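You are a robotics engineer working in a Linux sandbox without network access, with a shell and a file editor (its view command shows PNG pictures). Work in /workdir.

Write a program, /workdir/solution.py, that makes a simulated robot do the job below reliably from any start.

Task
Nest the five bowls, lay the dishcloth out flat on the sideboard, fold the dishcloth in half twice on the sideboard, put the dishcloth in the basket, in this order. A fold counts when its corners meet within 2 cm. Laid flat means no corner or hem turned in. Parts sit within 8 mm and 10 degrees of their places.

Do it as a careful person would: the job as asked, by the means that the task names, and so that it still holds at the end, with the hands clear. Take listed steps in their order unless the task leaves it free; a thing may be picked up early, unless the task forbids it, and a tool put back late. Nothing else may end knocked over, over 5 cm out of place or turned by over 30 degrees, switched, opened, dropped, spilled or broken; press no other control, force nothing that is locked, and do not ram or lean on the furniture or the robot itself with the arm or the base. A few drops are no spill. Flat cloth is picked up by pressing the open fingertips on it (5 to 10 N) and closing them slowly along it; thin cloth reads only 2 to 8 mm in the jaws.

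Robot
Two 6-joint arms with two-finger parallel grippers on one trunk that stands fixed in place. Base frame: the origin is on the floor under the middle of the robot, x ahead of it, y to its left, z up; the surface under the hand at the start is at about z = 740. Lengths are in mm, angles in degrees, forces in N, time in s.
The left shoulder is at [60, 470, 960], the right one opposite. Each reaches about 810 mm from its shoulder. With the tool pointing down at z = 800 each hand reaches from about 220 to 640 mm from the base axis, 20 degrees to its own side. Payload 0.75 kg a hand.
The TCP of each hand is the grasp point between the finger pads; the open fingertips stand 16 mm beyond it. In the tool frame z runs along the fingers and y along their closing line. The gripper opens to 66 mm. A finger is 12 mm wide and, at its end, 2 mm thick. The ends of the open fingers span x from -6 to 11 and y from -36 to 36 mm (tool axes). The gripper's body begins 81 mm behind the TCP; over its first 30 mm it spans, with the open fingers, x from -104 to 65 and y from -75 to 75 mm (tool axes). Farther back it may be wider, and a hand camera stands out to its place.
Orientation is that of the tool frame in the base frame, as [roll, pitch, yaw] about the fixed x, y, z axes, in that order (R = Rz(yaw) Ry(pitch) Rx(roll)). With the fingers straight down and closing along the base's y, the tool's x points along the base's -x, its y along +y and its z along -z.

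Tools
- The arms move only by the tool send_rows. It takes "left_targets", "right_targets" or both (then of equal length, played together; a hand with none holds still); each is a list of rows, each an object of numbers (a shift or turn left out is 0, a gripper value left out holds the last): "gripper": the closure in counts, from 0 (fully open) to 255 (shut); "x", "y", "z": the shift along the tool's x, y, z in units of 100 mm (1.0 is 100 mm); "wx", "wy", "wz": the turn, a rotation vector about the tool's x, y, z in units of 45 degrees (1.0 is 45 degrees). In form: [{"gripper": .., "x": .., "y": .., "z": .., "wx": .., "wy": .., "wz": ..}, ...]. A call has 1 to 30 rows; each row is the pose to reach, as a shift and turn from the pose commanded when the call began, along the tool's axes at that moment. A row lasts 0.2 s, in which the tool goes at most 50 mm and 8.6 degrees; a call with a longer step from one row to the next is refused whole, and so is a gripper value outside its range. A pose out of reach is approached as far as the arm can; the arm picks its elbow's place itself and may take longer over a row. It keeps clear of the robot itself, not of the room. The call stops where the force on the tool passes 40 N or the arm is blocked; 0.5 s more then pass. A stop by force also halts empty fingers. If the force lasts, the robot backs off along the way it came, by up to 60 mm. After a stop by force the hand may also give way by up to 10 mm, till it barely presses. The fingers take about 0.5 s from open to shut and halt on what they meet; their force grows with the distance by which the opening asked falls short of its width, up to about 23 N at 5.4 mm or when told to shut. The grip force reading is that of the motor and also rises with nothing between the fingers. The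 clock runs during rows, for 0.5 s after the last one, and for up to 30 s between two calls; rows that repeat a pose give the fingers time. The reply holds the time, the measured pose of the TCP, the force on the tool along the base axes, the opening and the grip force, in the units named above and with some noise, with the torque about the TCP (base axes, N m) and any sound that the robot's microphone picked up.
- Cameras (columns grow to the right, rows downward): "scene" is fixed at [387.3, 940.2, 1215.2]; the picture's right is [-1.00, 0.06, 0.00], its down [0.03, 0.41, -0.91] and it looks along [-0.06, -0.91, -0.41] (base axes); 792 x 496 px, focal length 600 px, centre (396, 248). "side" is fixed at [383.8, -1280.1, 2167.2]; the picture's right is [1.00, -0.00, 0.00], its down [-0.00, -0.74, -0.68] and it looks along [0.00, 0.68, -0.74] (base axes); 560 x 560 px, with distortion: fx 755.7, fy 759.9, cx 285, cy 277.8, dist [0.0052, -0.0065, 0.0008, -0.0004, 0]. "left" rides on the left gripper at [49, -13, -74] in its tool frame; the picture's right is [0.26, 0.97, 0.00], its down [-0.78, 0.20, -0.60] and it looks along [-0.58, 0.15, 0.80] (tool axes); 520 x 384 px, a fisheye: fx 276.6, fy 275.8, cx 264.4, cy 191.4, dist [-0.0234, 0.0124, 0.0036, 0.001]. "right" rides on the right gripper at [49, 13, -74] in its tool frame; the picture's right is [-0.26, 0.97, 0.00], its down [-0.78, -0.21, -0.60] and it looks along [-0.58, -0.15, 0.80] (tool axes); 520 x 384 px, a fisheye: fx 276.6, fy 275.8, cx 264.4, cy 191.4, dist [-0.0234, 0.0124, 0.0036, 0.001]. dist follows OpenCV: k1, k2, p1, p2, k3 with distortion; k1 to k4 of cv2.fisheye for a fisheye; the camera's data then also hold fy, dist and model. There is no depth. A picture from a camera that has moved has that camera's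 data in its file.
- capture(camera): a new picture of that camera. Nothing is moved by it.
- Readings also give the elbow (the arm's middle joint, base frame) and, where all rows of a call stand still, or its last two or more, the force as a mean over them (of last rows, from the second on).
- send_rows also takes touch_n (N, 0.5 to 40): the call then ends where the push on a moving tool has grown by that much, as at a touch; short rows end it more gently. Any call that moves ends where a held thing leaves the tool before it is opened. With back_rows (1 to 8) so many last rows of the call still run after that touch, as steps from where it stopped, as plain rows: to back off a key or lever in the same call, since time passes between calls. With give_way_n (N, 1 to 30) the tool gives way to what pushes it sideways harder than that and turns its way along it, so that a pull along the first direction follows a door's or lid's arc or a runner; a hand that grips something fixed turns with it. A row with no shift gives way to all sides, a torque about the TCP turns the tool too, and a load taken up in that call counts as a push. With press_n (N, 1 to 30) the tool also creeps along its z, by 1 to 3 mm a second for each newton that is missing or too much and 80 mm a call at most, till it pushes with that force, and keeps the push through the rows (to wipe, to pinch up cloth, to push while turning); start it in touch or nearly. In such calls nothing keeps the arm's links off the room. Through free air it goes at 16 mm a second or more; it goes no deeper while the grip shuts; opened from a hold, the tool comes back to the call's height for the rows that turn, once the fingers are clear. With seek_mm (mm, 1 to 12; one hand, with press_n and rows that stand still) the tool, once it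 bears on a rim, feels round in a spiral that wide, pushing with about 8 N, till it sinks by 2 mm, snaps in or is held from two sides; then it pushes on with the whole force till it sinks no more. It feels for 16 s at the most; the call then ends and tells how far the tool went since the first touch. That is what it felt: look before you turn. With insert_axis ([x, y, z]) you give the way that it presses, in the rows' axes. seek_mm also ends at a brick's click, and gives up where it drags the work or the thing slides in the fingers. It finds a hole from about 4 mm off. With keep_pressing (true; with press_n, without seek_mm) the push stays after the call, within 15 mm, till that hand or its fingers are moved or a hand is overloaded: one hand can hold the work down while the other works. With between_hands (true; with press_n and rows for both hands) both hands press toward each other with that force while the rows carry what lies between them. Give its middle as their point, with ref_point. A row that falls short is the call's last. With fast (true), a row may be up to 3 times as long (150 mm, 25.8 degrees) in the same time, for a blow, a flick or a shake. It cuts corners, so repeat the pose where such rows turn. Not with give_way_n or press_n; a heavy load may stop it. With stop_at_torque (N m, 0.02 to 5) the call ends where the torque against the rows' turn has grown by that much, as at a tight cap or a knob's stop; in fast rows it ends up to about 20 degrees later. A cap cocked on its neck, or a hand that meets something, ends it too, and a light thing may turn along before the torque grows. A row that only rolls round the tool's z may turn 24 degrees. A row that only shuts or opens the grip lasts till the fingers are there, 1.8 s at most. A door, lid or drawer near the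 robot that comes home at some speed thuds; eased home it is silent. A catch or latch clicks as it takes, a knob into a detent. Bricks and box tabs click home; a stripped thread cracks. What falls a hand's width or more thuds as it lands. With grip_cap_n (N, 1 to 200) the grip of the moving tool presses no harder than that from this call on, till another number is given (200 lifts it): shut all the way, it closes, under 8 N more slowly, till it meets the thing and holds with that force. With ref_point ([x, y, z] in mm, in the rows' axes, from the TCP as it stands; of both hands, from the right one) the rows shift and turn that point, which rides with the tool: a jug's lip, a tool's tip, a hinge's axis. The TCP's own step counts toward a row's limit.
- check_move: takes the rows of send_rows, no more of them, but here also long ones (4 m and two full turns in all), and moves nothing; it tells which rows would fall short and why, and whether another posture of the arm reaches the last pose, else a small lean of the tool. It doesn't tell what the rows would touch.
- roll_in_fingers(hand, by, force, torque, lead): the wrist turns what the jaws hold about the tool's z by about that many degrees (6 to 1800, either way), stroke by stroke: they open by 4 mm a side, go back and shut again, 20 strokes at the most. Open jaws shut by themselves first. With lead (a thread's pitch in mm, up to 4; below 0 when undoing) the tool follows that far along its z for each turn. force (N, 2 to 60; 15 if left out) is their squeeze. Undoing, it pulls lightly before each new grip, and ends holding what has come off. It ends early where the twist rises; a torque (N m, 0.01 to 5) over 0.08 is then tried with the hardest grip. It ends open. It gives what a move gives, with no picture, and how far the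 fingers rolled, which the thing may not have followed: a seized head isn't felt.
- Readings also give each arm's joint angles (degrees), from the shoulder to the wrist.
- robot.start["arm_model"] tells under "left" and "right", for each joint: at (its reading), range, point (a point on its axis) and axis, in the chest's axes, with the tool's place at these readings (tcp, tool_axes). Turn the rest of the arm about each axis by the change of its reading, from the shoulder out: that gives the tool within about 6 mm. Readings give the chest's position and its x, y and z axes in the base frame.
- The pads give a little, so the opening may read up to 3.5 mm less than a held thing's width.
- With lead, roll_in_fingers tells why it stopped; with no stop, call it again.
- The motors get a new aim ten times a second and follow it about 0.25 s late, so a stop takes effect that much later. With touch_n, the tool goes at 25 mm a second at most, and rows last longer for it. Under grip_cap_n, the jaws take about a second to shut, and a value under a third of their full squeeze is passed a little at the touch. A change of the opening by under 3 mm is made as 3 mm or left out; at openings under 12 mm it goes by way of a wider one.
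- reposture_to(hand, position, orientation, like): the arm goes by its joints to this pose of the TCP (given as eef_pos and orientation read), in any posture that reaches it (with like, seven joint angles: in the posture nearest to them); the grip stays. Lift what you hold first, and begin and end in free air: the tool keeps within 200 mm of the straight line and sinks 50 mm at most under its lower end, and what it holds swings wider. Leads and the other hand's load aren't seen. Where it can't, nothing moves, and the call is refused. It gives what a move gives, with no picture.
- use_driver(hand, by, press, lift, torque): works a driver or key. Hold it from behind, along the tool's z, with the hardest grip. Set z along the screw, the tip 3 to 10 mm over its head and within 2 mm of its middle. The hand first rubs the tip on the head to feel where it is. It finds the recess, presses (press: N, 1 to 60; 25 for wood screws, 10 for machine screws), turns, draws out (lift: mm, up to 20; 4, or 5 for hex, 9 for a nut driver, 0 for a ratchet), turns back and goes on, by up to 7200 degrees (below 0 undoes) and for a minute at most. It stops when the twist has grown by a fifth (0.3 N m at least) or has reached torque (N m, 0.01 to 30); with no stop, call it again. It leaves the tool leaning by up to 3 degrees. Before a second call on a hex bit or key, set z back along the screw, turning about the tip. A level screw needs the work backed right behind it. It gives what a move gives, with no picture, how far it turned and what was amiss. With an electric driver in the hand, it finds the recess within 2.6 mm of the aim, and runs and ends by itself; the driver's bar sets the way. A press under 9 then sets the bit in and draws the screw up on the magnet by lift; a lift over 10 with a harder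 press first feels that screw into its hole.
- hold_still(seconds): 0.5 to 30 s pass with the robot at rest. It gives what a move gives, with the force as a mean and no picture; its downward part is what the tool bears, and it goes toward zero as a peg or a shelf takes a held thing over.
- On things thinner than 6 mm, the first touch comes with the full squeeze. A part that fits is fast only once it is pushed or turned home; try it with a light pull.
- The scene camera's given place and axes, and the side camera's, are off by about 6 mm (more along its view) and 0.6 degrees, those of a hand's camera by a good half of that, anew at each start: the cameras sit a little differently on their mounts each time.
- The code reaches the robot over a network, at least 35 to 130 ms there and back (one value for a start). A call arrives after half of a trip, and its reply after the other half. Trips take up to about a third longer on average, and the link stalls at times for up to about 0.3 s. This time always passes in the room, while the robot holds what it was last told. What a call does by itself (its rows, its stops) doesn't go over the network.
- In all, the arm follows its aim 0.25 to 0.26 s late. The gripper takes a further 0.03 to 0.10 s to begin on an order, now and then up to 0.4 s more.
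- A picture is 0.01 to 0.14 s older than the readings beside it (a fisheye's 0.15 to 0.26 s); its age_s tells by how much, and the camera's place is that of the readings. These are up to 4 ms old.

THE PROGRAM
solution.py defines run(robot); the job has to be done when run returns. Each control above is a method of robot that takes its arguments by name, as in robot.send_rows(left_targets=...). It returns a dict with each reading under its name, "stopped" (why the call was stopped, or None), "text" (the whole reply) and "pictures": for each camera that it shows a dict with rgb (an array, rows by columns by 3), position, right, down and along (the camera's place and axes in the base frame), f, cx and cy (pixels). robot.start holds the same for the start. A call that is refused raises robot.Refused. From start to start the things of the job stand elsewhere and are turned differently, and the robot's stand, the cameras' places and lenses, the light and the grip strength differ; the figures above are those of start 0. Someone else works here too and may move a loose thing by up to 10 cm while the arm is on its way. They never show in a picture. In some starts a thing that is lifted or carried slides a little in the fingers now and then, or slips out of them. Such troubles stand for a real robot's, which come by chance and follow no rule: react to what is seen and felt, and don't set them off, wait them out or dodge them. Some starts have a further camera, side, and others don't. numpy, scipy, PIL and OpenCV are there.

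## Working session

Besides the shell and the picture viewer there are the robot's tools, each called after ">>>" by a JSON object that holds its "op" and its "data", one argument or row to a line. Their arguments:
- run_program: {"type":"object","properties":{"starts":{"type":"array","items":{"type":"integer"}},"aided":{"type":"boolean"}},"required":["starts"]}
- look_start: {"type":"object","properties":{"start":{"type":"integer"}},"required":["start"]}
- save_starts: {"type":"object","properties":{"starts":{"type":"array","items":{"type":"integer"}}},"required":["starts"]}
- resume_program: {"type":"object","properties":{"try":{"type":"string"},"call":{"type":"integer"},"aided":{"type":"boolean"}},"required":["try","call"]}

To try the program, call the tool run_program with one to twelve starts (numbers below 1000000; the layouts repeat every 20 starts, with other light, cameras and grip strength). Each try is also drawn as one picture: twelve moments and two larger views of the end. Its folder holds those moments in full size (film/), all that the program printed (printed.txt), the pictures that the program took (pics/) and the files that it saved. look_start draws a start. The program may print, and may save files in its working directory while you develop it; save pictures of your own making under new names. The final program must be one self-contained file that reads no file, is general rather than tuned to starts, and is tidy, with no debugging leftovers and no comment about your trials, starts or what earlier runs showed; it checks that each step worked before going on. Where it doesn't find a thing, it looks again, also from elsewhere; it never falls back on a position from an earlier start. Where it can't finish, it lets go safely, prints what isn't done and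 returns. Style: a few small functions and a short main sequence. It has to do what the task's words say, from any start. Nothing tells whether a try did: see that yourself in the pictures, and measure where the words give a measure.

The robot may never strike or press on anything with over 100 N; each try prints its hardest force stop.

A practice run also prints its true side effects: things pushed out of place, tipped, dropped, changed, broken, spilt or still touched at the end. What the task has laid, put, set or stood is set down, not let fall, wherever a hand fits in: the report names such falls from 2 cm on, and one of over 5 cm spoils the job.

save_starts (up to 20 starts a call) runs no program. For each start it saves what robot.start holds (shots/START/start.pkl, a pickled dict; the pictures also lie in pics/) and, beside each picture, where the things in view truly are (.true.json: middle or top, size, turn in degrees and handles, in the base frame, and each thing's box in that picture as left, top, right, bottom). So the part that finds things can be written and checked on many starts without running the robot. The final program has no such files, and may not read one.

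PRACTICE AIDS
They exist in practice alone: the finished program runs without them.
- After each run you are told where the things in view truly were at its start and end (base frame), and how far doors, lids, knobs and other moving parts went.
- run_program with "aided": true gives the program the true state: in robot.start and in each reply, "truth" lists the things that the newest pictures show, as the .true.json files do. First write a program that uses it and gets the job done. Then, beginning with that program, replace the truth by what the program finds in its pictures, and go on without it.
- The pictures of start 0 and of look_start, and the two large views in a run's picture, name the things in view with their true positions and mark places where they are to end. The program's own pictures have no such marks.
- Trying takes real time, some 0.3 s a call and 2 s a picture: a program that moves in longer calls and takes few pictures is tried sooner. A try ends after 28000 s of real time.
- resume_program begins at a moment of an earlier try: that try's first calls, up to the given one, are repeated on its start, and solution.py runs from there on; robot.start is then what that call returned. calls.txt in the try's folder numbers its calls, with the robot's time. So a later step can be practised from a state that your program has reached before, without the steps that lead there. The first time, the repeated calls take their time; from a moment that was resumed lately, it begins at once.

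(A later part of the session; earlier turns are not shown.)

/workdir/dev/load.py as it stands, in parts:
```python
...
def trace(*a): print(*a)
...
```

>>> {"op": "run_program", "data": {
  "starts": [100,101,102,103,104,105,106,107,108,109,110,111],
  "aided": true
}}

```text
start 100: the program ran to its end; ended at 495 s after 348 calls; force stops 0; side effects: none; picture: runs/069_start100/film.png
truly, at the start (base frame, mm): blue prep bowl middle [337.0, 271.0, 765.0], turned -92.0 degrees; green prep bowl middle [542.0, 370.0, 763.0], turned -90.0 degrees; yellow prep bowl middle [436.0, 351.0, 761.0], turned -90.0 degrees; orange prep bowl middle [562.0, 136.0, 759.0], turned -85.0 degrees; red prep bowl middle [501.0, 243.0, 757.0], turned -108.0 degrees; dishcloth middle [417.0, -28.0, 753.0], its own corners [[337.0, 77.0, 741.0], [332.0, -116.0, 741.0], [520.0, -131.0, 751.0], [513.0, 60.0, 741.0]], 40% lying open; sideboard top [448.0, -30.0, 740.0], turned 90.0 degrees; cloth basket top [440.0, -355.0, 744.0], turned -90.0 degrees
truly, at the end (base frame, mm): blue prep bowl middle [335.0, 317.0, 765.0], turned -93.0 degrees; green prep bowl middle [338.0, 320.0, 767.0], turned -79.0 degrees; yellow prep bowl middle [341.0, 323.0, 769.0], turned -92.0 degrees; orange prep bowl middle [339.0, 323.0, 771.0], turned -170.0 degrees; red prep bowl middle [337.0, 321.0, 773.0], turned -136.0 degrees; dishcloth middle [424.0, -2.0, 741.0], its own corners [[280.0, 183.0, 743.0], [282.0, -176.0, 741.0], [558.0, -180.0, 741.0], [558.0, 179.0, 741.0]], 100% lying open; sideboard top [448.0, -30.0, 740.0], turned 90.0 degrees; cloth basket top [440.0, -355.0, 744.0], turned -90.0 degrees; basket middle [440.0, -355.0, 762.0], turned -90.0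 degrees
Not done: the dishcloth would not lie flat.

start 101: the program ran to its end; ended at 479 s after 340 calls; force stops 0; side effects: none; picture: runs/069_start101/film.png
truly, at the start (base frame, mm): blue prep bowl middle [338.0, 221.0, 765.0], turned -95.0 degrees; green prep bowl middle [567.0, 344.0, 763.0], turned -90.0 degrees; yellow prep bowl middle [382.0, 354.0, 761.0], turned -108.0 degrees; orange prep bowl middle [534.0, 141.0, 759.0], turned -122.0 degrees; red prep bowl middle [515.0, 241.0, 757.0], turned -86.0 degrees; dishcloth middle [417.0, -28.0, 753.0], its own corners [[337.0, 77.0, 741.0], [332.0, -116.0, 741.0], [520.0, -131.0, 751.0], [513.0, 60.0, 741.0]], 40% lying open; sideboard top [448.0, -30.0, 740.0], turned 90.0 degrees; cloth basket top [440.0, -355.0, 744.0], turned -90.0 degrees; basket middle [440.0, -355.0, 762.0], turned -90.0 degrees
truly, at the end (base frame, mm): blue prep bowl middle [338.0, 320.0, 765.0], turned -94.0 degrees; green prep bowl middle [338.0, 323.0, 767.0], turned -66.0 degrees; yellow prep bowl middle [339.0, 325.0, 769.0], turned -105.0 degrees; orange prep bowl middle [338.0, 323.0, 771.0], turned 178.0 degrees; red prep bowl middle [339.0, 320.0, 773.0], turned -138.0 degrees; dishcloth middle [421.0, 5.0, 741.0], its own corners [[275.0, 186.0, 743.0], [281.0, -172.0, 741.0], [557.0, -171.0, 741.0], [553.0, 186.0, 741.0]], 100% lying open; sideboard top [448.0, -30.0, 740.0], turned 90.0 degrees; cloth basket top [440.0, -355.0, 744.0], turned -90.0 degrees; basket middle [440.0, -355.0, 762.0], turned -90.0 degrees
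Not done: the dishcloth would not lie flat.

start 102: the program ran to its end; ended at 446 s after 324 calls; force stops 0; side effects: none; picture: runs/069_start102/film.png
truly, at the start (base frame, mm): blue prep bowl middle [339.0, 320.0, 765.0], turned -74.0 degrees; green prep bowl middle [574.0, 368.0, 763.0], turned -90.0 degrees; yellow prep bowl middle [465.0, 355.0, 761.0], turned -100.0 degrees; orange prep bowl middle [436.0, 149.0, 759.0], turned -88.0 degrees; red prep bowl middle [561.0, 210.0, 757.0], turned -98.0 degrees; dishcloth middle [417.0, -28.0, 753.0], its own corners [[337.0, 77.0, 741.0], [332.0, -116.0, 741.0], [520.0, -131.0, 751.0], [513.0, 60.0, 741.0]], 40% lying open; sideboard top [448.0, -30.0, 740.0], turned 90.0 degrees; cloth basket top [440.0, -355.0, 744.0], turned -90.0 degrees; basket middle [440.0, -355.0, 762.0], turned -90.0 degrees
truly, at the end (base frame, mm): blue prep bowl middle [339.0, 317.0, 765.0], turned -74.0 degrees; green prep bowl middle [340.0, 319.0, 767.0], turned -168.0 degrees; yellow prep bowl middle [341.0, 322.0, 769.0], turned -100.0 degrees; orange prep bowl middle [340.0, 323.0, 771.0], turned -80.0 degrees; red prep bowl middle [338.0, 319.0, 773.0], turned 179.0 degrees; dishcloth middle [426.0, 5.0, 741.0], its own corners [[281.0, 187.0, 743.0], [286.0, -171.0, 741.0], [562.0, -171.0, 741.0], [558.0, 186.0, 741.0]], 100% lying open; sideboard top [448.0, -30.0, 740.0], turned 90.0 degrees; cloth basket top [440.0, -355.0, 744.0], turned -90.0 degrees; basket middle [440.0, -355.0, 762.0], turned -90.0 degrees; lunch carrier leaflet middle [529.0, -248.0, 544.0], turned -90.0 degrees
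Not done: the dishcloth would not lie flat.

start 103: the program ran to its end; ended at 489 s after 355 calls; force stops 0; side effects: none; picture: runs/069_start103/film.png
truly, at the start (base frame, mm): blue prep bowl middle [333.0, 289.0, 765.0], turned -99.0 degrees; green prep bowl middle [557.0, 373.0, 763.0], turned -90.0 degrees; yellow prep bowl middle [449.0, 369.0, 761.0], turned -96.0 degrees; orange prep bowl middle [462.0, 164.0, 759.0], turned -93.0 degrees; red prep bowl middle [545.0, 149.0, 757.0], turned -103.0 degrees; dishcloth middle [417.0, -27.0, 753.0], its own corners [[337.0, 77.0, 741.0], [332.0, -116.0, 741.0], [520.0, -131.0, 751.0], [513.0, 61.0, 741.0]], 40% lying open; sideboard top [448.0, -30.0, 740.0], turned 90.0 degrees; cloth basket top [440.0, -355.0, 744.0], turned -90.0 degrees; basket middle [440.0, -355.0, 762.0], turned -90.0 degrees
truly, at the end (base frame, mm): blue prep bowl middle [332.0, 318.0, 765.0], turned -98.0 degrees; green prep bowl middle [333.0, 321.0, 767.0], turned -76.0 degrees; yellow prep bowl middle [333.0, 324.0, 769.0], turned -92.0 degrees; orange prep bowl middle [331.0, 325.0, 771.0], turned -97.0 degrees; red prep bowl middle [331.0, 322.0, 773.0], turned -173.0 degrees; dishcloth middle [427.0, 1.0, 741.0], its own corners [[282.0, 184.0, 744.0], [285.0, -175.0, 741.0], [561.0, -177.0, 741.0], [560.0, 182.0, 741.0]], 100% lying open; sideboard top [448.0, -30.0, 740.0], turned 90.0 degrees; cloth basket top [440.0, -355.0, 744.0], turned -90.0 degrees; basket middle [440.0, -355.0, 762.0], turned -90.0 degrees; lunch carrier leaflet middle [529.0, -248.0, 544.0], turned -90.0 degrees
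Not done: the dishcloth would not lie flat.

start 104: the program ran to its end; ended at 456 s after 325 calls; force stops 0; side effects: none; picture: runs/069_start104/film.png
truly, at the start (base frame, mm): blue prep bowl middle [356.0, 196.0, 765.0], turned -73.0 degrees; green prep bowl middle [559.0, 363.0, 763.0], turned -86.0 degrees; yellow prep bowl middle [376.0, 356.0, 761.0], turned -77.0 degrees; orange prep bowl middle [485.0, 147.0, 759.0], turned -86.0 degrees; red prep bowl middle [547.0, 261.0, 757.0], turned -86.0 degrees; dishcloth middle [417.0, -27.0, 753.0], its own corners [[337.0, 77.0, 741.0], [332.0, -116.0, 741.0], [520.0, -131.0, 751.0], [513.0, 61.0, 741.0]], 40% lying open; sideboard top [448.0, -30.0, 740.0], turned 90.0 degrees; cloth basket top [440.0, -355.0, 744.0], turned -90.0 degrees; basket middle [440.0, -355.0, 762.0], turned -90.0 degrees
truly, at the end (base frame, mm): blue prep bowl middle [357.0, 318.0, 765.0], turned -76.0 degrees; green prep bowl middle [359.0, 319.0, 767.0], turned -87.0 degrees; yellow prep bowl middle [358.0, 321.0, 769.0], turned -80.0 degrees; orange prep bowl middle [355.0, 318.0, 771.0], turned -101.0 degrees; red prep bowl middle [358.0, 320.0, 773.0], turned -94.0 degrees; dishcloth middle [423.0, 0.0, 741.0], its own corners [[279.0, 184.0, 742.0], [281.0, -175.0, 741.0], [557.0, -179.0, 741.0], [557.0, 179.0, 741.0]], 100% lying open; sideboard top [448.0, -30.0, 740.0], turned 90.0 degrees; cloth basket top [440.0, -355.0, 744.0], turned -90.0 degrees; basket middle [440.0, -355.0, 762.0], turned -90.0 degrees
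Not done: the dishcloth would not lie flat.

start 105: the program ran to its end; ended at 475 s after 344 calls; force stops 0; side effects: none; picture: runs/069_start105/film.png
truly, at the start (base frame, mm): blue prep bowl middle [349.0, 220.0, 765.0], turned -79.0 degrees; green prep bowl middle [564.0, 353.0, 763.0], turned -88.0 degrees; yellow prep bowl middle [439.0, 371.0, 761.0], turned -97.0 degrees; orange prep bowl middle [465.0, 184.0, 759.0], turned -82.0 degrees; red prep bowl middle [554.0, 176.0, 757.0], turned -100.0 degrees; dishcloth middle [417.0, -28.0, 753.0], its own corners [[337.0, 77.0, 741.0], [332.0, -116.0, 741.0], [520.0, -131.0, 751.0], [513.0, 60.0, 741.0]], 40% lying open; sideboard top [448.0, -30.0, 740.0], turned 90.0 degrees; cloth basket top [440.0, -355.0, 744.0], turned -90.0 degrees
truly, at the end (base frame, mm): blue prep bowl middle [349.0, 318.0, 765.0], turned -77.0 degrees; green prep bowl middle [351.0, 320.0, 767.0], turned -71.0 degrees; yellow prep bowl middle [351.0, 324.0, 769.0], turned -98.0 degrees; orange prep bowl middle [350.0, 322.0, 771.0], turned -75.0 degrees; red prep bowl middle [347.0, 319.0, 773.0], turned -173.0 degrees; dishcloth middle [419.0, 1.0, 741.0], its own corners [[275.0, 184.0, 743.0], [278.0, -175.0, 741.0], [552.0, -177.0, 741.0], [553.0, 181.0, 741.0]], 100% lying open; sideboard top [448.0, -30.0, 740.0], turned 90.0 degrees; cloth basket top [440.0, -355.0, 744.0], turned -90.0 degrees; basket middle [440.0, -355.0, 762.0], turned -90.0 degrees
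Not done: the dishcloth would not lie flat.

start 106: the program ran to its end; ended at 488 s after 345 calls; force stops 0; side effects: none; picture: runs/069_start106/film.png
truly, at the start (base frame, mm): blue prep bowl middle [333.0, 319.0, 765.0], turned -86.0 degrees; green prep bowl middle [570.0, 343.0, 763.0], turned -83.0 degrees; yellow prep bowl middle [452.0, 373.0, 761.0], turned -89.0 degrees; orange prep bowl middle [452.0, 210.0, 759.0], turned -85.0 degrees; red prep bowl middle [587.0, 139.0, 757.0], turned -119.0 degrees; dishcloth middle [417.0, -28.0, 753.0], its own corners [[337.0, 77.0, 741.0], [332.0, -116.0, 741.0], [520.0, -131.0, 751.0], [513.0, 60.0, 741.0]], 40% lying open; sideboard top [448.0, -30.0, 740.0], turned 90.0 degrees; cloth basket top [440.0, -355.0, 744.0], turned -90.0 degrees; basket middle [440.0, -355.0, 762.0], turned -90.0 degrees
truly, at the end (base frame, mm): blue prep bowl middle [331.0, 320.0, 765.0], turned -86.0 degrees; green prep bowl middle [333.0, 323.0, 767.0], turned -60.0 degrees; yellow prep bowl middle [334.0, 325.0, 769.0], turned -98.0 degrees; orange prep bowl middle [332.0, 324.0, 771.0], turned -75.0 degrees; red prep bowl middle [334.0, 319.0, 773.0], turned -174.0 degrees; dishcloth middle [422.0, 4.0, 741.0], its own corners [[276.0, 187.0, 743.0], [282.0, -171.0, 741.0], [559.0, -173.0, 741.0], [553.0, 186.0, 741.0]], 100% lying open; sideboard top [448.0, -30.0, 740.0], turned 90.0 degrees; cloth basket top [440.0, -355.0, 744.0], turned -90.0 degrees; basket middle [440.0, -355.0, 762.0], turned -90.0 degrees
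Not done: the dishcloth would not lie flat.

start 107: the program ran to its end; ended at 484 s after 354 calls; force stops 0; side effects: none; picture: runs/069_start107/film.png
truly, at the start (base frame, mm): blue prep bowl middle [338.0, 272.0, 765.0], turned -76.0 degrees; green prep bowl middle [545.0, 360.0, 763.0], turned -85.0 degrees; yellow prep bowl middle [373.0, 383.0, 761.0], turned -89.0 degrees; orange prep bowl middle [482.0, 211.0, 759.0], turned -81.0 degrees; red prep bowl middle [570.0, 263.0, 757.0], turned -101.0 degrees; dishcloth middle [417.0, -28.0, 753.0], its own corners [[337.0, 77.0, 741.0], [332.0, -116.0, 741.0], [520.0, -131.0, 751.0], [513.0, 60.0, 741.0]], 40% lying open; sideboard top [448.0, -30.0, 740.0], turned 90.0 degrees; cloth basket top [440.0, -355.0, 744.0], turned -90.0 degrees; basket middle [440.0, -355.0, 762.0], turned -90.0 degrees
truly, at the end (base frame, mm): blue prep bowl middle [337.0, 319.0, 765.0], turned -74.0 degrees; green prep bowl middle [336.0, 320.0, 767.0], turned -71.0 degrees; yellow prep bowl middle [335.0, 317.0, 769.0], turned -92.0 degrees; orange prep bowl middle [335.0, 315.0, 771.0], turned -78.0 degrees; red prep bowl middle [336.0, 319.0, 773.0], turned -46.0 degrees; dishcloth middle [421.0, 2.0, 741.0], its own corners [[275.0, 185.0, 743.0], [281.0, -175.0, 741.0], [557.0, -174.0, 741.0], [554.0, 182.0, 741.0]], 100% lying open; sideboard top [448.0, -30.0, 740.0], turned 90.0 degrees; cloth basket top [440.0, -355.0, 744.0], turned -90.0 degrees; basket middle [440.0, -355.0, 762.0], turned -90.0 degrees
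Not done: the dishcloth would not lie flat.

start 108: the program ran to its end; ended at 490 s after 351 calls; force stops 0; side effects: none; picture: runs/069_start108/film.png
truly, at the start (base frame, mm): blue prep bowl middle [350.0, 206.0, 765.0], turned -69.0 degrees; green prep bowl middle [558.0, 355.0, 763.0], turned -92.0 degrees; yellow prep bowl middle [393.0, 367.0, 761.0], turned -106.0 degrees; orange prep bowl middle [503.0, 129.0, 759.0], turned -60.0 degrees; red prep bowl middle [480.0, 223.0, 757.0], turned -98.0 degrees; dishcloth middle [417.0, -27.0, 753.0], its own corners [[337.0, 77.0, 741.0], [332.0, -116.0, 741.0], [520.0, -131.0, 751.0], [513.0, 61.0, 741.0]], 40% lying open; sideboard top [448.0, -30.0, 740.0], turned 90.0 degrees; cloth basket top [440.0, -355.0, 744.0], turned -90.0 degrees; basket middle [440.0, -355.0, 762.0], turned -90.0 degrees
truly, at the end (base frame, mm): blue prep bowl middle [350.0, 320.0, 765.0], turned -67.0 degrees; green prep bowl middle [352.0, 322.0, 767.0], turned -50.0 degrees; yellow prep bowl middle [352.0, 326.0, 769.0], turned -101.0 degrees; orange prep bowl middle [351.0, 327.0, 771.0], turned -101.0 degrees; red prep bowl middle [349.0, 324.0, 773.0], turned -96.0 degrees; dishcloth middle [421.0, 2.0, 741.0], its own corners [[275.0, 185.0, 743.0], [280.0, -173.0, 741.0], [558.0, -174.0, 741.0], [554.0, 183.0, 741.0]], 100% lying open; sideboard top [448.0, -30.0, 740.0], turned 90.0 degrees; cloth basket top [440.0, -355.0, 744.0], turned -90.0 degrees; basket middle [440.0, -355.0, 762.0], turned -90.0 degrees
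Not done: the dishcloth would not lie flat.

start 109: the program ran to its end; ended at 478 s after 359 calls; force stops 0; side effects: none; picture: runs/069_start109/film.png
truly, at the start (base frame, mm): blue prep bowl middle [341.0, 278.0, 765.0], turned -96.0 degrees; green prep bowl middle [551.0, 367.0, 763.0], turned -95.0 degrees; yellow prep bowl middle [439.0, 359.0, 761.0], turned -89.0 degrees; orange prep bowl middle [472.0, 264.0, 759.0], turned -90.0 degrees; red prep bowl middle [559.0, 148.0, 757.0], turned -79.0 degrees; dishcloth middle [417.0, -28.0, 753.0], its own corners [[337.0, 77.0, 741.0], [332.0, -116.0, 741.0], [520.0, -131.0, 751.0], [513.0, 60.0, 741.0]], 40% lying open; sideboard top [448.0, -30.0, 740.0], turned 90.0 degrees; cloth basket top [440.0, -355.0, 744.0], turned -90.0 degrees
truly, at the end (base frame, mm): blue prep bowl middle [339.0, 318.0, 765.0], turned -94.0 degrees; green prep bowl middle [338.0, 317.0, 767.0], turned -83.0 degrees; yellow prep bowl middle [337.0, 319.0, 769.0], turned -91.0 degrees; orange prep bowl middle [337.0, 323.0, 771.0], turned -89.0 degrees; red prep bowl middle [338.0, 320.0, 773.0], turned -176.0 degrees; dishcloth middle [427.0, 0.0, 741.0], its own corners [[284.0, 185.0, 743.0], [285.0, -174.0, 741.0], [560.0, -179.0, 741.0], [562.0, 179.0, 741.0]], 100% lying open; sideboard top [448.0, -30.0, 740.0], turned 90.0 degrees; cloth basket top [440.0, -355.0, 744.0], turned -90.0 degrees; basket middle [440.0, -355.0, 762.0], turned -90.0 degrees
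Not done: the dishcloth would not lie flat.

start 110: the program ran to its end; ended at 472 s after 351 calls; force stops 0; side effects: none; picture: runs/069_start110/film.png
truly, at the start (base frame, mm): blue prep bowl middle [324.0, 262.0, 765.0], turned -92.0 degrees; green prep bowl middle [546.0, 371.0, 763.0], turned -88.0 degrees; yellow prep bowl middle [426.0, 379.0, 761.0], turned -89.0 degrees; orange prep bowl middle [589.0, 123.0, 759.0], turned -88.0 degrees; red prep bowl middle [532.0, 273.0, 757.0], turned -73.0 degrees; dishcloth middle [417.0, -28.0, 753.0], its own corners [[337.0, 77.0, 741.0], [332.0, -116.0, 741.0], [520.0, -131.0, 751.0], [513.0, 60.0, 741.0]], 40% lying open; sideboard top [448.0, -30.0, 740.0], turned 90.0 degrees; cloth basket top [440.0, -355.0, 744.0], turned -90.0 degrees; basket middle [440.0, -355.0, 762.0], turned -90.0 degrees
truly, at the end (base frame, mm): blue prep bowl middle [325.0, 318.0, 765.0], turned -93.0 degrees; green prep bowl middle [325.0, 321.0, 767.0], turned -65.0 degrees; yellow prep bowl middle [323.0, 321.0, 769.0], turned -98.0 degrees; orange prep bowl middle [322.0, 318.0, 771.0], turned -136.0 degrees; red prep bowl middle [326.0, 319.0, 773.0], turned -71.0 degrees; dishcloth middle [427.0, 3.0, 741.0], its own corners [[282.0, 183.0, 744.0], [285.0, -173.0, 741.0], [561.0, -175.0, 741.0], [559.0, 184.0, 741.0]], 100% lying open; sideboard top [448.0, -30.0, 740.0], turned 90.0 degrees; cloth basket top [440.0, -355.0, 744.0], turned -90.0 degrees; basket middle [440.0, -355.0, 762.0], turned -90.0 degrees; lunch carrier leaflet middle [529.0, -248.0, 544.0], turned -90.0 degrees
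Not done: the dishcloth would not lie flat.

start 111: the program ran to its end; ended at 466 s after 333 calls; force stops 0; side effects: none; picture: runs/069_start111/film.png
truly, at the start (base frame, mm): blue prep bowl middle [356.0, 245.0, 765.0], turned -89.0 degrees; green prep bowl middle [555.0, 349.0, 763.0], turned -82.0 degrees; yellow prep bowl middle [326.0, 363.0, 761.0], turned -91.0 degrees; orange prep bowl middle [484.0, 244.0, 759.0], turned -91.0 degrees; red prep bowl middle [562.0, 165.0, 757.0], turned -91.0 degrees; dishcloth middle [417.0, -28.0, 753.0], its own corners [[337.0, 77.0, 741.0], [332.0, -116.0, 741.0], [520.0, -131.0, 751.0], [513.0, 60.0, 741.0]], 40% lying open; sideboard top [448.0, -30.0, 740.0], turned 90.0 degrees; cloth basket top [440.0, -355.0, 744.0], turned -90.0 degrees; basket middle [440.0, -355.0, 762.0], turned -90.0 degrees
truly, at the end (base frame, mm): blue prep bowl middle [356.0, 318.0, 765.0], turned -87.0 degrees; green prep bowl middle [356.0, 322.0, 767.0], turned -78.0 degrees; yellow prep bowl middle [357.0, 323.0, 769.0], turned -93.0 degrees; orange prep bowl middle [355.0, 321.0, 771.0], turned -87.0 degrees; red prep bowl middle [352.0, 319.0, 773.0], turned -156.0 degrees; dishcloth middle [425.0, 2.0, 741.0], its own corners [[280.0, 185.0, 743.0], [282.0, -173.0, 741.0], [560.0, -176.0, 741.0], [558.0, 182.0, 741.0]], 100% lying open; sideboard top [448.0, -30.0, 740.0], turned 90.0 degrees; cloth basket top [440.0, -355.0, 744.0], turned -90.0 degrees; basket middle [440.0, -355.0, 762.0], turned -90.0 degrees
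Not done: the dishcloth would not lie flat.
```

```bash
cd /workdir && cat > dev/sum.sh <<'E'
cd /workdir; for d in $(ls -d runs/$1_* | sort -V); do echo "== $d"; grep -E "$2" $d/trace.txt | cut -c1-${3:-190}; done
E
sh dev/sum.sh 069 'MOVED|MISHAP|NOT NESTED|UNFIN|Error|FOLD1|QUARTER|flat\?|w1'
```

```text
== runs/069_start100
54 #35 [[2.9, 0.3, -0.3, -9.0, -0.1, 4.1], [0.6, -0.6, 0.3, -0.2, -1.1, -0.9]] 250.1 643.9 {'w1': 41, 'f1': 9, 'half1': 0}
323 #224 flat? [359. 277. 357. 275.] [451. 453.] 0.662 | [[282, 181, 744], [279, -175, 741], [556, -178, 741], [556, 179, 741]] top 745 open 1.00
346 #240 flat? [362. 278. 357. 275.] [455. 452.] 0.589 | [[282, 181, 743], [284, -178, 741], [561, -178, 741], [556, 179, 741]] top 747 open 1.00
374 #260 flat? [361. 278. 356. 277.] [454. 453.] 0.592 | [[283, 182, 743], [282, -176, 741], [559, -178, 741], [559, 180, 741]] top 744 open 1.00
399 #278 flat? [362. 278. 356. 277.] [455. 452.] 0.682 | [[284, 182, 743], [284, -176, 741], [561, -179, 741], [559, 179, 741]] top 747 open 1.00
426 #298 flat? [361. 278. 358. 276.] [454. 454.] 0.598 | [[284, 182, 743], [281, -176, 741], [559, -179, 741], [559, 180, 741]] top 744 open 1.00
452 #317 flat? [362. 278. 357. 280.] [458. 451.] 0.701 | [[279, 183, 743], [281, -176, 741], [558, -181, 741], [557, 178, 741]] top 747 open 1.00
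480 #337 flat? [361. 278. 359. 278.] [457. 452.] 0.605 | [[281, 183, 744], [281, -175, 741], [557, -180, 741], [559, 179, 741]] top 744 open 1.00
493 #346 UNFINISHED the dishcloth would not lie flat
== runs/069_start101
53 #35 [[0.4, -0.0, -0.1, -0.7, -1.7, 2.4], [-0.0, 0.4, -0.8, -1.8, 1.3, -0.6]] 256.5 648.1 {'w1': 41, 'f1': 9, 'half1': 0}
93 #61 MOVED yellow [388. 352. 740.] [388. 352. 740.]
307 #214 flat? [357. 272. 360. 280.] [451. 453.] 0.599 | [[276, 185, 743], [282, -171, 741], [555, -168, 741], [554, 188, 741]] top 744 open 1.00
331 #231 flat? [360. 276. 361. 279.] [456. 453.] 0.617 | [[277, 187, 743], [283, -171, 741], [558, -170, 741], [554, 187, 741]] top 745 open 1.00
358 #251 flat? [358. 275. 361. 278.] [454. 453.] 0.604 | [[275, 185, 743], [281, -172, 741], [557, -170, 741], [553, 188, 741]] top 744 open 1.00
383 #269 flat? [359. 276. 360. 279.] [456. 452.] 0.616 | [[276, 187, 743], [281, -171, 741], [557, -171, 741], [553, 187, 741]] top 744 open 1.00
410 #289 flat? [358. 275. 362. 279.] [455. 453.] 0.611 | [[275, 185, 744], [281, -172, 741], [557, -170, 741], [552, 187, 741]] top 744 open 1.00
437 #309 flat? [360. 276. 360. 278.] [455. 452.] 0.611 | [[275, 186, 744], [282, -173, 741], [559, -169, 741], [552, 187, 741]] top 744 open 1.00
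461 #326 flat? [358. 275. 360. 278.] [455. 452.] 0.612 | [[276, 185, 744], [281, -172, 741], [557, -171, 741], [553, 187, 741]] top 744 open 1.00
477 #338 UNFINISHED the dishcloth would not lie flat
== runs/069_start102
52 #35 [[0.2, 0.0, -0.3, 0.2, 0.5, -0.4], [1.3, 0.4, -0.4, -4.8, 1.0, 1.4]] 250.6 643.3 {'w1': 41, 'f1': 9, 'half1': 0}
288 #208 flat? [358. 274. 358. 279.] [453. 452.] 0.616 | [[282, 185, 745], [285, -170, 741], [558, -169, 741], [559, 188, 741]] top 745 open 1.00
311 #224 flat? [359. 273. 358. 278.] [453. 452.] 0.629 | [[283, 185, 745], [285, -170, 741], [559, -171, 741], [560, 185, 741]] top 746 open 1.00
337 #244 flat? [360. 273. 359. 278.] [453. 453.] 0.628 | [[283, 185, 745], [284, -171, 741], [558, -171, 741], [559, 186, 741]] top 745 open 1.00
361 #262 flat? [362. 274. 359. 278.] [456. 452.] 0.636 | [[281, 186, 743], [286, -171, 741], [561, -170, 741], [559, 186, 741]] top 745 open 1.00
384 #279 flat? [359. 274. 360. 279.] [454. 453.] 0.624 | [[281, 186, 743], [283, -171, 741], [558, -171, 741], [558, 186, 741]] top 744 open 1.00
407 #295 flat? [360. 274. 360. 279.] [456. 451.] 0.629 | [[282, 186, 744], [285, -171, 741], [560, -173, 741], [559, 185, 741]] top 746 open 1.00
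431 #313 flat? [359. 274. 361. 279.] [455. 453.] 0.622 | [[282, 186, 744], [283, -171, 741], [558, -173, 741], [559, 185, 741]] top 744 open 1.00
444 #322 UNFINISHED the dishcloth would not lie flat
== runs/069_start103
52 #35 [[-1.1, -0.1, -0.2, 2.1, 1.8, -1.8], [-0.3, -0.2, 0.3, 1.0, -0.1, 1.3]] 249.6 640.9 {'w1': 41, 'f1': 9, 'half1': 0}
75 #45 MISHAP the fingers lost their hold
80 #49 NOT NESTED green [0.  0.  3.9]
81 #51 NOT NESTED green [0.  0.  3.9]
331 #239 flat? [354. 273. 359. 278.] [449. 453.] 0.57 | [[285, 182, 743], [285, -173, 741], [560, -175, 741], [562, 183, 741]] top 745 open 1.00
354 #255 flat? [356. 274. 359. 279.] [453. 451.] 0.598 | [[284, 184, 743], [286, -173, 741], [562, -175, 741], [561, 182, 741]] top 746 open 1.00
376 #271 flat? [356. 275. 360. 279.] [453. 452.] 0.577 | [[283, 183, 744], [285, -175, 741], [561, -177, 741], [560, 182, 741]] top 744 open 1.00
398 #287 flat? [358. 276. 359. 278.] [454. 452.] 0.6 | [[282, 184, 744], [286, -174, 741], [562, -175, 741], [560, 183, 741]] top 745 open 1.00
425 #307 flat? [356. 275. 360. 279.] [453. 452.] 0.586 | [[282, 183, 743], [284, -174, 741], [560, -178, 741], [561, 181, 741]] top 744 open 1.00
449 #325 flat? [358. 275. 359. 278.] [455. 451.] 0.602 | [[283, 184, 743], [285, -174, 741], [562, -177, 741], [561, 181, 741]] top 746 open 1.00
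471 #341 flat? [358. 276. 360. 278.] [454. 452.] 0.578 | [[283, 184, 744], [285, -175, 741], [561, -177, 741], [560, 182, 741]] top 744 open 1.00
487 #353 UNFINISHED the dishcloth would not lie flat
== runs/069_start104
52 #35 [[-2.0, -0.3, 0.0, 4.0, 0.7, 0.6], [-1.5, -1.0, 0.8, 5.5, -1.3, -0.5]] 253.1 645.7 {'w1': 41, 'f1': 9, 'half1': 0}
295 #207 flat? [354. 276. 357. 279.] [449. 452.] 0.594 | [[281, 182, 743], [283, -174, 741], [557, -177, 741], [559, 182, 741]] top 744 open 1.00
320 #224 flat? [356. 277. 357. 280.] [454. 451.] 0.596 | [[280, 184, 742], [283, -174, 741], [557, -178, 741], [558, 180, 741]] top 746 open 1.00
342 #240 flat? [355. 277. 358. 280.] [452. 453.] 0.602 | [[277, 181, 743], [282, -176, 741], [557, -177, 741], [555, 182, 741]] top 744 open 1.00
365 #257 flat? [357. 276. 356. 280.] [453. 451.] 0.603 | [[279, 183, 742], [282, -175, 741], [555, -179, 741], [558, 179, 741]] top 746 open 1.00
389 #275 flat? [356. 276. 358. 278.] [451. 453.] 0.688 | [[279, 183, 743], [281, -175, 741], [556, -178, 741], [556, 181, 741]] top 744 open 1.00
416 #295 flat? [356. 278. 357. 279.] [454. 451.] 0.604 | [[279, 184, 743], [282, -175, 741], [558, -178, 741], [557, 180, 741]] top 746 open 1.00
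441 #314 flat? [357. 278. 357. 279.] [454. 452.] 0.691 | [[279, 183, 743], [281, -176, 741], [558, -178, 741], [557, 180, 741]] top 743 open 1.00
453 #323 UNFINISHED the dishcloth would not lie flat
== runs/069_start105
52 #35 [[-0.9, 0.2, -0.5, 1.4, 0.0, -2.7], [-0.3, -0.6, 0.5, 1.9, -2.7, 4.2]] 256.5 647.8 {'w1': 41, 'f1': 9, 'half1': 0}
312 #224 flat? [357. 276. 358. 277.] [451. 453.] 0.558 | [[277, 183, 744], [278, -173, 741], [551, -175, 741], [554, 183, 741]] top 744 open 1.00
337 #242 flat? [357. 274. 358. 280.] [453. 452.] 0.652 | [[277, 184, 744], [278, -173, 741], [550, -178, 741], [555, 180, 741]] top 746 open 1.00
361 #260 flat? [359. 276. 358. 279.] [453. 453.] 0.567 | [[277, 184, 744], [277, -174, 741], [550, -178, 741], [555, 180, 741]] top 744 open 1.00
386 #278 flat? [359. 276. 358. 279.] [454. 452.] 0.567 | [[276, 184, 743], [278, -174, 741], [551, -178, 741], [554, 180, 741]] top 746 open 1.00
412 #298 flat? [357. 277. 358. 279.] [454. 453.] 0.57 | [[276, 183, 744], [277, -174, 741], [551, -177, 741], [553, 182, 741]] top 744 open 1.00
435 #314 flat? [359. 277. 358. 279.] [455. 452.] 0.658 | [[275, 185, 743], [279, -174, 741], [553, -176, 741], [553, 182, 741]] top 745 open 1.00
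459 #332 flat? [358. 278. 359. 278.] [454. 453.] 0.562 | [[275, 183, 744], [278, -175, 741], [553, -175, 741], [552, 183, 741]] top 744 open 1.00
472 #342 UNFINISHED the dishcloth would not lie flat
== runs/069_start106
53 #35 [[-1.0, -0.5, 0.3, 3.2, -1.7, -0.9], [1.9, 0.9, -1.3, -6.4, 0.3, -1.2]] 257.2 649.6 {'w1': 41, 'f1': 9, 'half1': 0}
318 #224 flat? [358. 272. 363. 278.] [453. 453.] 0.577 | [[276, 187, 743], [278, -169, 741], [553, -171, 741], [553, 189, 741]] top 744 open 1.00
341 #240 flat? [360. 274. 362. 279.] [456. 453.] 0.584 | [[275, 188, 743], [280, -170, 741], [556, -170, 741], [553, 188, 741]] top 746 open 1.00
369 #260 flat? [360. 274. 362. 279.] [456. 454.] 0.668 | [[275, 187, 743], [278, -170, 741], [553, -172, 741], [552, 188, 741]] top 744 open 1.00
394 #278 flat? [360. 274. 361. 279.] [456. 452.] 0.661 | [[275, 188, 743], [280, -171, 741], [556, -170, 741], [552, 188, 741]] top 746 open 1.00
422 #298 flat? [360. 275. 361. 279.] [456. 453.] 0.586 | [[275, 187, 743], [278, -171, 741], [554, -171, 741], [552, 187, 741]] top 744 open 1.00
445 #314 flat? [361. 275. 361. 279.] [456. 454.] 0.581 | [[275, 188, 743], [278, -171, 741], [555, -171, 741], [552, 187, 741]] top 745 open 1.00
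470 #332 flat? [361. 275. 362. 279.] [456. 454.] 0.586 | [[275, 188, 743], [278, -171, 741], [554, -171, 741], [552, 188, 741]] top 744 open 1.00
485 #343 UNFINISHED the dishcloth would not lie flat
== runs/069_start107
52 #35 [[-0.5, -0.2, -0.0, 0.8, -0.9, 2.1], [-0.3, -0.2, 0.1, 1.4, -1.9, -1.5]] 257.7 648.8 {'w1': 41, 'f1': 9, 'half1': 0}
315 #228 flat? [356. 275. 360. 278.] [452. 452.] 0.589 | [[277, 182, 744], [278, -173, 741], [552, -175, 741], [554, 184, 741]] top 744 open 1.00
342 #248 flat? [360. 276. 358. 280.] [456. 452.] 0.588 | [[276, 186, 744], [278, -173, 741], [553, -175, 741], [554, 183, 741]] top 745 open 1.00
368 #268 flat? [357. 275. 359. 280.] [453. 453.] 0.581 | [[274, 182, 745], [278, -174, 741], [553, -173, 741], [551, 185, 741]] top 745 open 1.00
395 #288 flat? [359. 277. 359. 281.] [458. 452.] 0.599 | [[273, 186, 744], [278, -173, 741], [553, -174, 741], [552, 184, 741]] top 745 open 1.00
419 #305 flat? [359. 277. 359. 280.] [457. 452.] 0.6 | [[276, 185, 744], [278, -174, 741], [553, -177, 741], [555, 182, 741]] top 744 open 1.00
441 #321 flat? [360. 277. 358. 280.] [457. 452.] 0.596 | [[276, 185, 743], [278, -174, 741], [554, -176, 741], [555, 182, 741]] top 744 open 1.00
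466 #340 flat? [358. 277. 360. 280.] [456. 452.] 0.601 | [[276, 184, 744], [276, -174, 741], [552, -178, 741], [554, 182, 741]] top 744 open 1.00
482 #352 UNFINISHED the dishcloth would not lie flat
== runs/069_start108
52 #35 [[-0.4, -0.2, 0.0, 0.7, -0.7, -1.8], [-1.4, -0.2, -0.3, 3.3, 0.6, 0.8]] 255.8 648.3 {'w1': 66, 'f1': 5, 'half1': 33}
67 #40 MOVED green [563. 357. 740.] [572. 279. 740.]
325 #232 flat? [353. 273. 361. 280.] [451. 452.] 0.6 | [[278, 186, 742], [277, -168, 741], [548, -174, 741], [556, 184, 741]] top 746 open 1.00
348 #248 flat? [355. 274. 359. 279.] [453. 450.] 0.619 | [[277, 186, 743], [281, -170, 741], [555, -172, 741], [555, 185, 741]] top 745 open 1.00
373 #266 flat? [355. 275. 360. 280.] [452. 453.] 0.614 | [[277, 184, 743], [279, -172, 741], [554, -174, 741], [555, 184, 741]] top 745 open 1.00
400 #286 flat? [356. 277. 359. 280.] [455. 451.] 0.619 | [[277, 185, 743], [279, -171, 741], [556, -175, 741], [555, 183, 741]] top 745 open 1.00
424 #303 flat? [356. 277. 361. 279.] [454. 453.] 0.619 | [[275, 183, 743], [279, -174, 741], [555, -175, 741], [553, 183, 741]] top 744 open 1.00
446 #319 flat? [356. 278. 359. 280.] [456. 451.] 0.624 | [[274, 184, 743], [282, -173, 741], [559, -173, 741], [553, 184, 741]] top 745 open 1.00
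472 #338 flat? [356. 276. 360. 279.] [455. 452.] 0.605 | [[275, 183, 743], [280, -174, 741], [557, -175, 741], [554, 183, 741]] top 743 open 1.00
487 #349 UNFINISHED the dishcloth would not lie flat
== runs/069_start109
51 #35 [[0.1, 0.3, -0.5, -1.0, 1.8, 0.5], [-0.2, 0.1, -0.1, 0.9, 0.4, -1.1]] 249.4 639.7 {'w1': 41, 'f1': 9, 'half1': 0}
316 #236 flat? [356. 274. 360. 279.] [453. 451.] 0.586 | [[282, 182, 743], [286, -174, 741], [560, -175, 741], [560, 183, 741]] top 743 open 1.00
339 #253 flat? [358. 274. 359. 278.] [454. 451.] 0.614 | [[284, 184, 743], [286, -174, 741], [561, -176, 741], [562, 181, 741]] top 746 open 1.00
364 #273 flat? [358. 274. 359. 277.] [453. 452.] 0.592 | [[282, 182, 743], [285, -175, 741], [560, -176, 741], [560, 182, 741]] top 743 open 1.00
387 #290 flat? [359. 274. 358. 279.] [456. 449.] 0.605 | [[281, 187, 743], [284, -172, 741], [559, -176, 741], [559, 181, 741]] top 746 open 1.00
414 #310 flat? [358. 275. 359. 279.] [455. 451.] 0.605 | [[283, 185, 744], [284, -174, 741], [560, -178, 741], [562, 180, 741]] top 744 open 1.00
437 #328 flat? [359. 276. 359. 279.] [458. 450.] 0.609 | [[282, 185, 743], [286, -174, 741], [563, -177, 741], [561, 181, 741]] top 746 open 1.00
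463 #348 flat? [357. 276. 359. 280.] [456. 450.] 0.599 | [[281, 183, 743], [286, -175, 741], [562, -177, 741], [560, 182, 741]] top 743 open 1.00
476 #357 UNFINISHED the dishcloth would not lie flat
== runs/069_start110
51 #35 [[-0.0, -0.3, 0.1, -0.3, 0.3, -1.5], [0.0, -0.7, 0.7, 0.5, -0.8, -4.1]] 250.2 643.1 {'w1': 66, 'f1': 5, 'half1': 33}
308 #225 flat? [354. 274. 356. 279.] [448. 452.] 0.576 | [[282, 181, 745], [285, -172, 741], [559, -172, 741], [559, 186, 741]] top 745 open 1.00
334 #245 flat? [357. 277. 356. 278.] [454. 450.] 0.593 | [[283, 184, 745], [286, -173, 741], [561, -177, 741], [561, 181, 741]] top 747 open 1.00
356 #262 flat? [357. 276. 358. 279.] [454. 451.] 0.574 | [[283, 183, 745], [285, -173, 741], [560, -176, 741], [561, 183, 741]] top 745 open 1.00
381 #281 flat? [358. 275. 356. 279.] [455. 449.] 0.59 | [[283, 185, 744], [284, -172, 741], [558, -179, 741], [561, 179, 741]] top 747 open 1.00
407 #301 flat? [357. 276. 358. 280.] [455. 451.] 0.677 | [[280, 184, 745], [286, -172, 741], [561, -173, 741], [557, 187, 741]] top 745 open 1.00
429 #317 flat? [358. 274. 358. 279.] [455. 450.] 0.589 | [[281, 185, 744], [286, -172, 741], [560, -175, 741], [559, 185, 741]] top 746 open 1.00
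455 #337 flat? [356. 274. 358. 279.] [453. 451.] 0.584 | [[282, 184, 745], [283, -172, 741], [558, -175, 741], [560, 184, 741]] top 745 open 1.00
470 #349 UNFINISHED the dishcloth would not lie flat
== runs/069_start111
52 #35 [[-0.9, -0.1, -0.1, 1.6, 0.7, -1.1], [-0.3, -0.0, 0.2, 0.9, -0.5, -2.8]] 251.9 643.4 {'w1': 66, 'f1': 5, 'half1': 33}
69 #41 MOVED green [555. 352. 740.] [457. 366. 740.]
306 #216 flat? [358. 274. 360. 279.] [453. 453.] 0.596 | [[282, 184, 743], [283, -172, 741], [558, -175, 741], [559, 183, 741]] top 744 open 1.00
329 #232 flat? [359. 276. 360. 278.] [455. 453.] 0.613 | [[281, 185, 743], [283, -172, 741], [559, -175, 741], [559, 183, 741]] top 745 open 1.00
353 #250 flat? [358. 275. 361. 279.] [454. 453.] 0.602 | [[281, 185, 743], [282, -172, 741], [558, -176, 741], [559, 183, 741]] top 744 open 1.00
376 #266 flat? [360. 276. 359. 278.] [456. 452.] 0.611 | [[280, 185, 743], [284, -173, 741], [561, -175, 741], [558, 183, 741]] top 745 open 1.00
398 #282 flat? [360. 276. 360. 278.] [455. 453.] 0.607 | [[280, 185, 743], [283, -172, 741], [560, -174, 741], [558, 185, 741]] top 744 open 1.00
425 #302 flat? [360. 274. 359. 279.] [455. 452.] 0.623 | [[280, 186, 743], [283, -172, 741], [559, -176, 741], [558, 182, 741]] top 746 open 1.00
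449 #320 flat? [360. 277. 359. 279.] [456. 453.] 0.617 | [[280, 185, 743], [282, -173, 741], [559, -176, 741], [558, 182, 741]] top 744 open 1.00
464 #331 UNFINISHED the dishcloth would not lie flat
```

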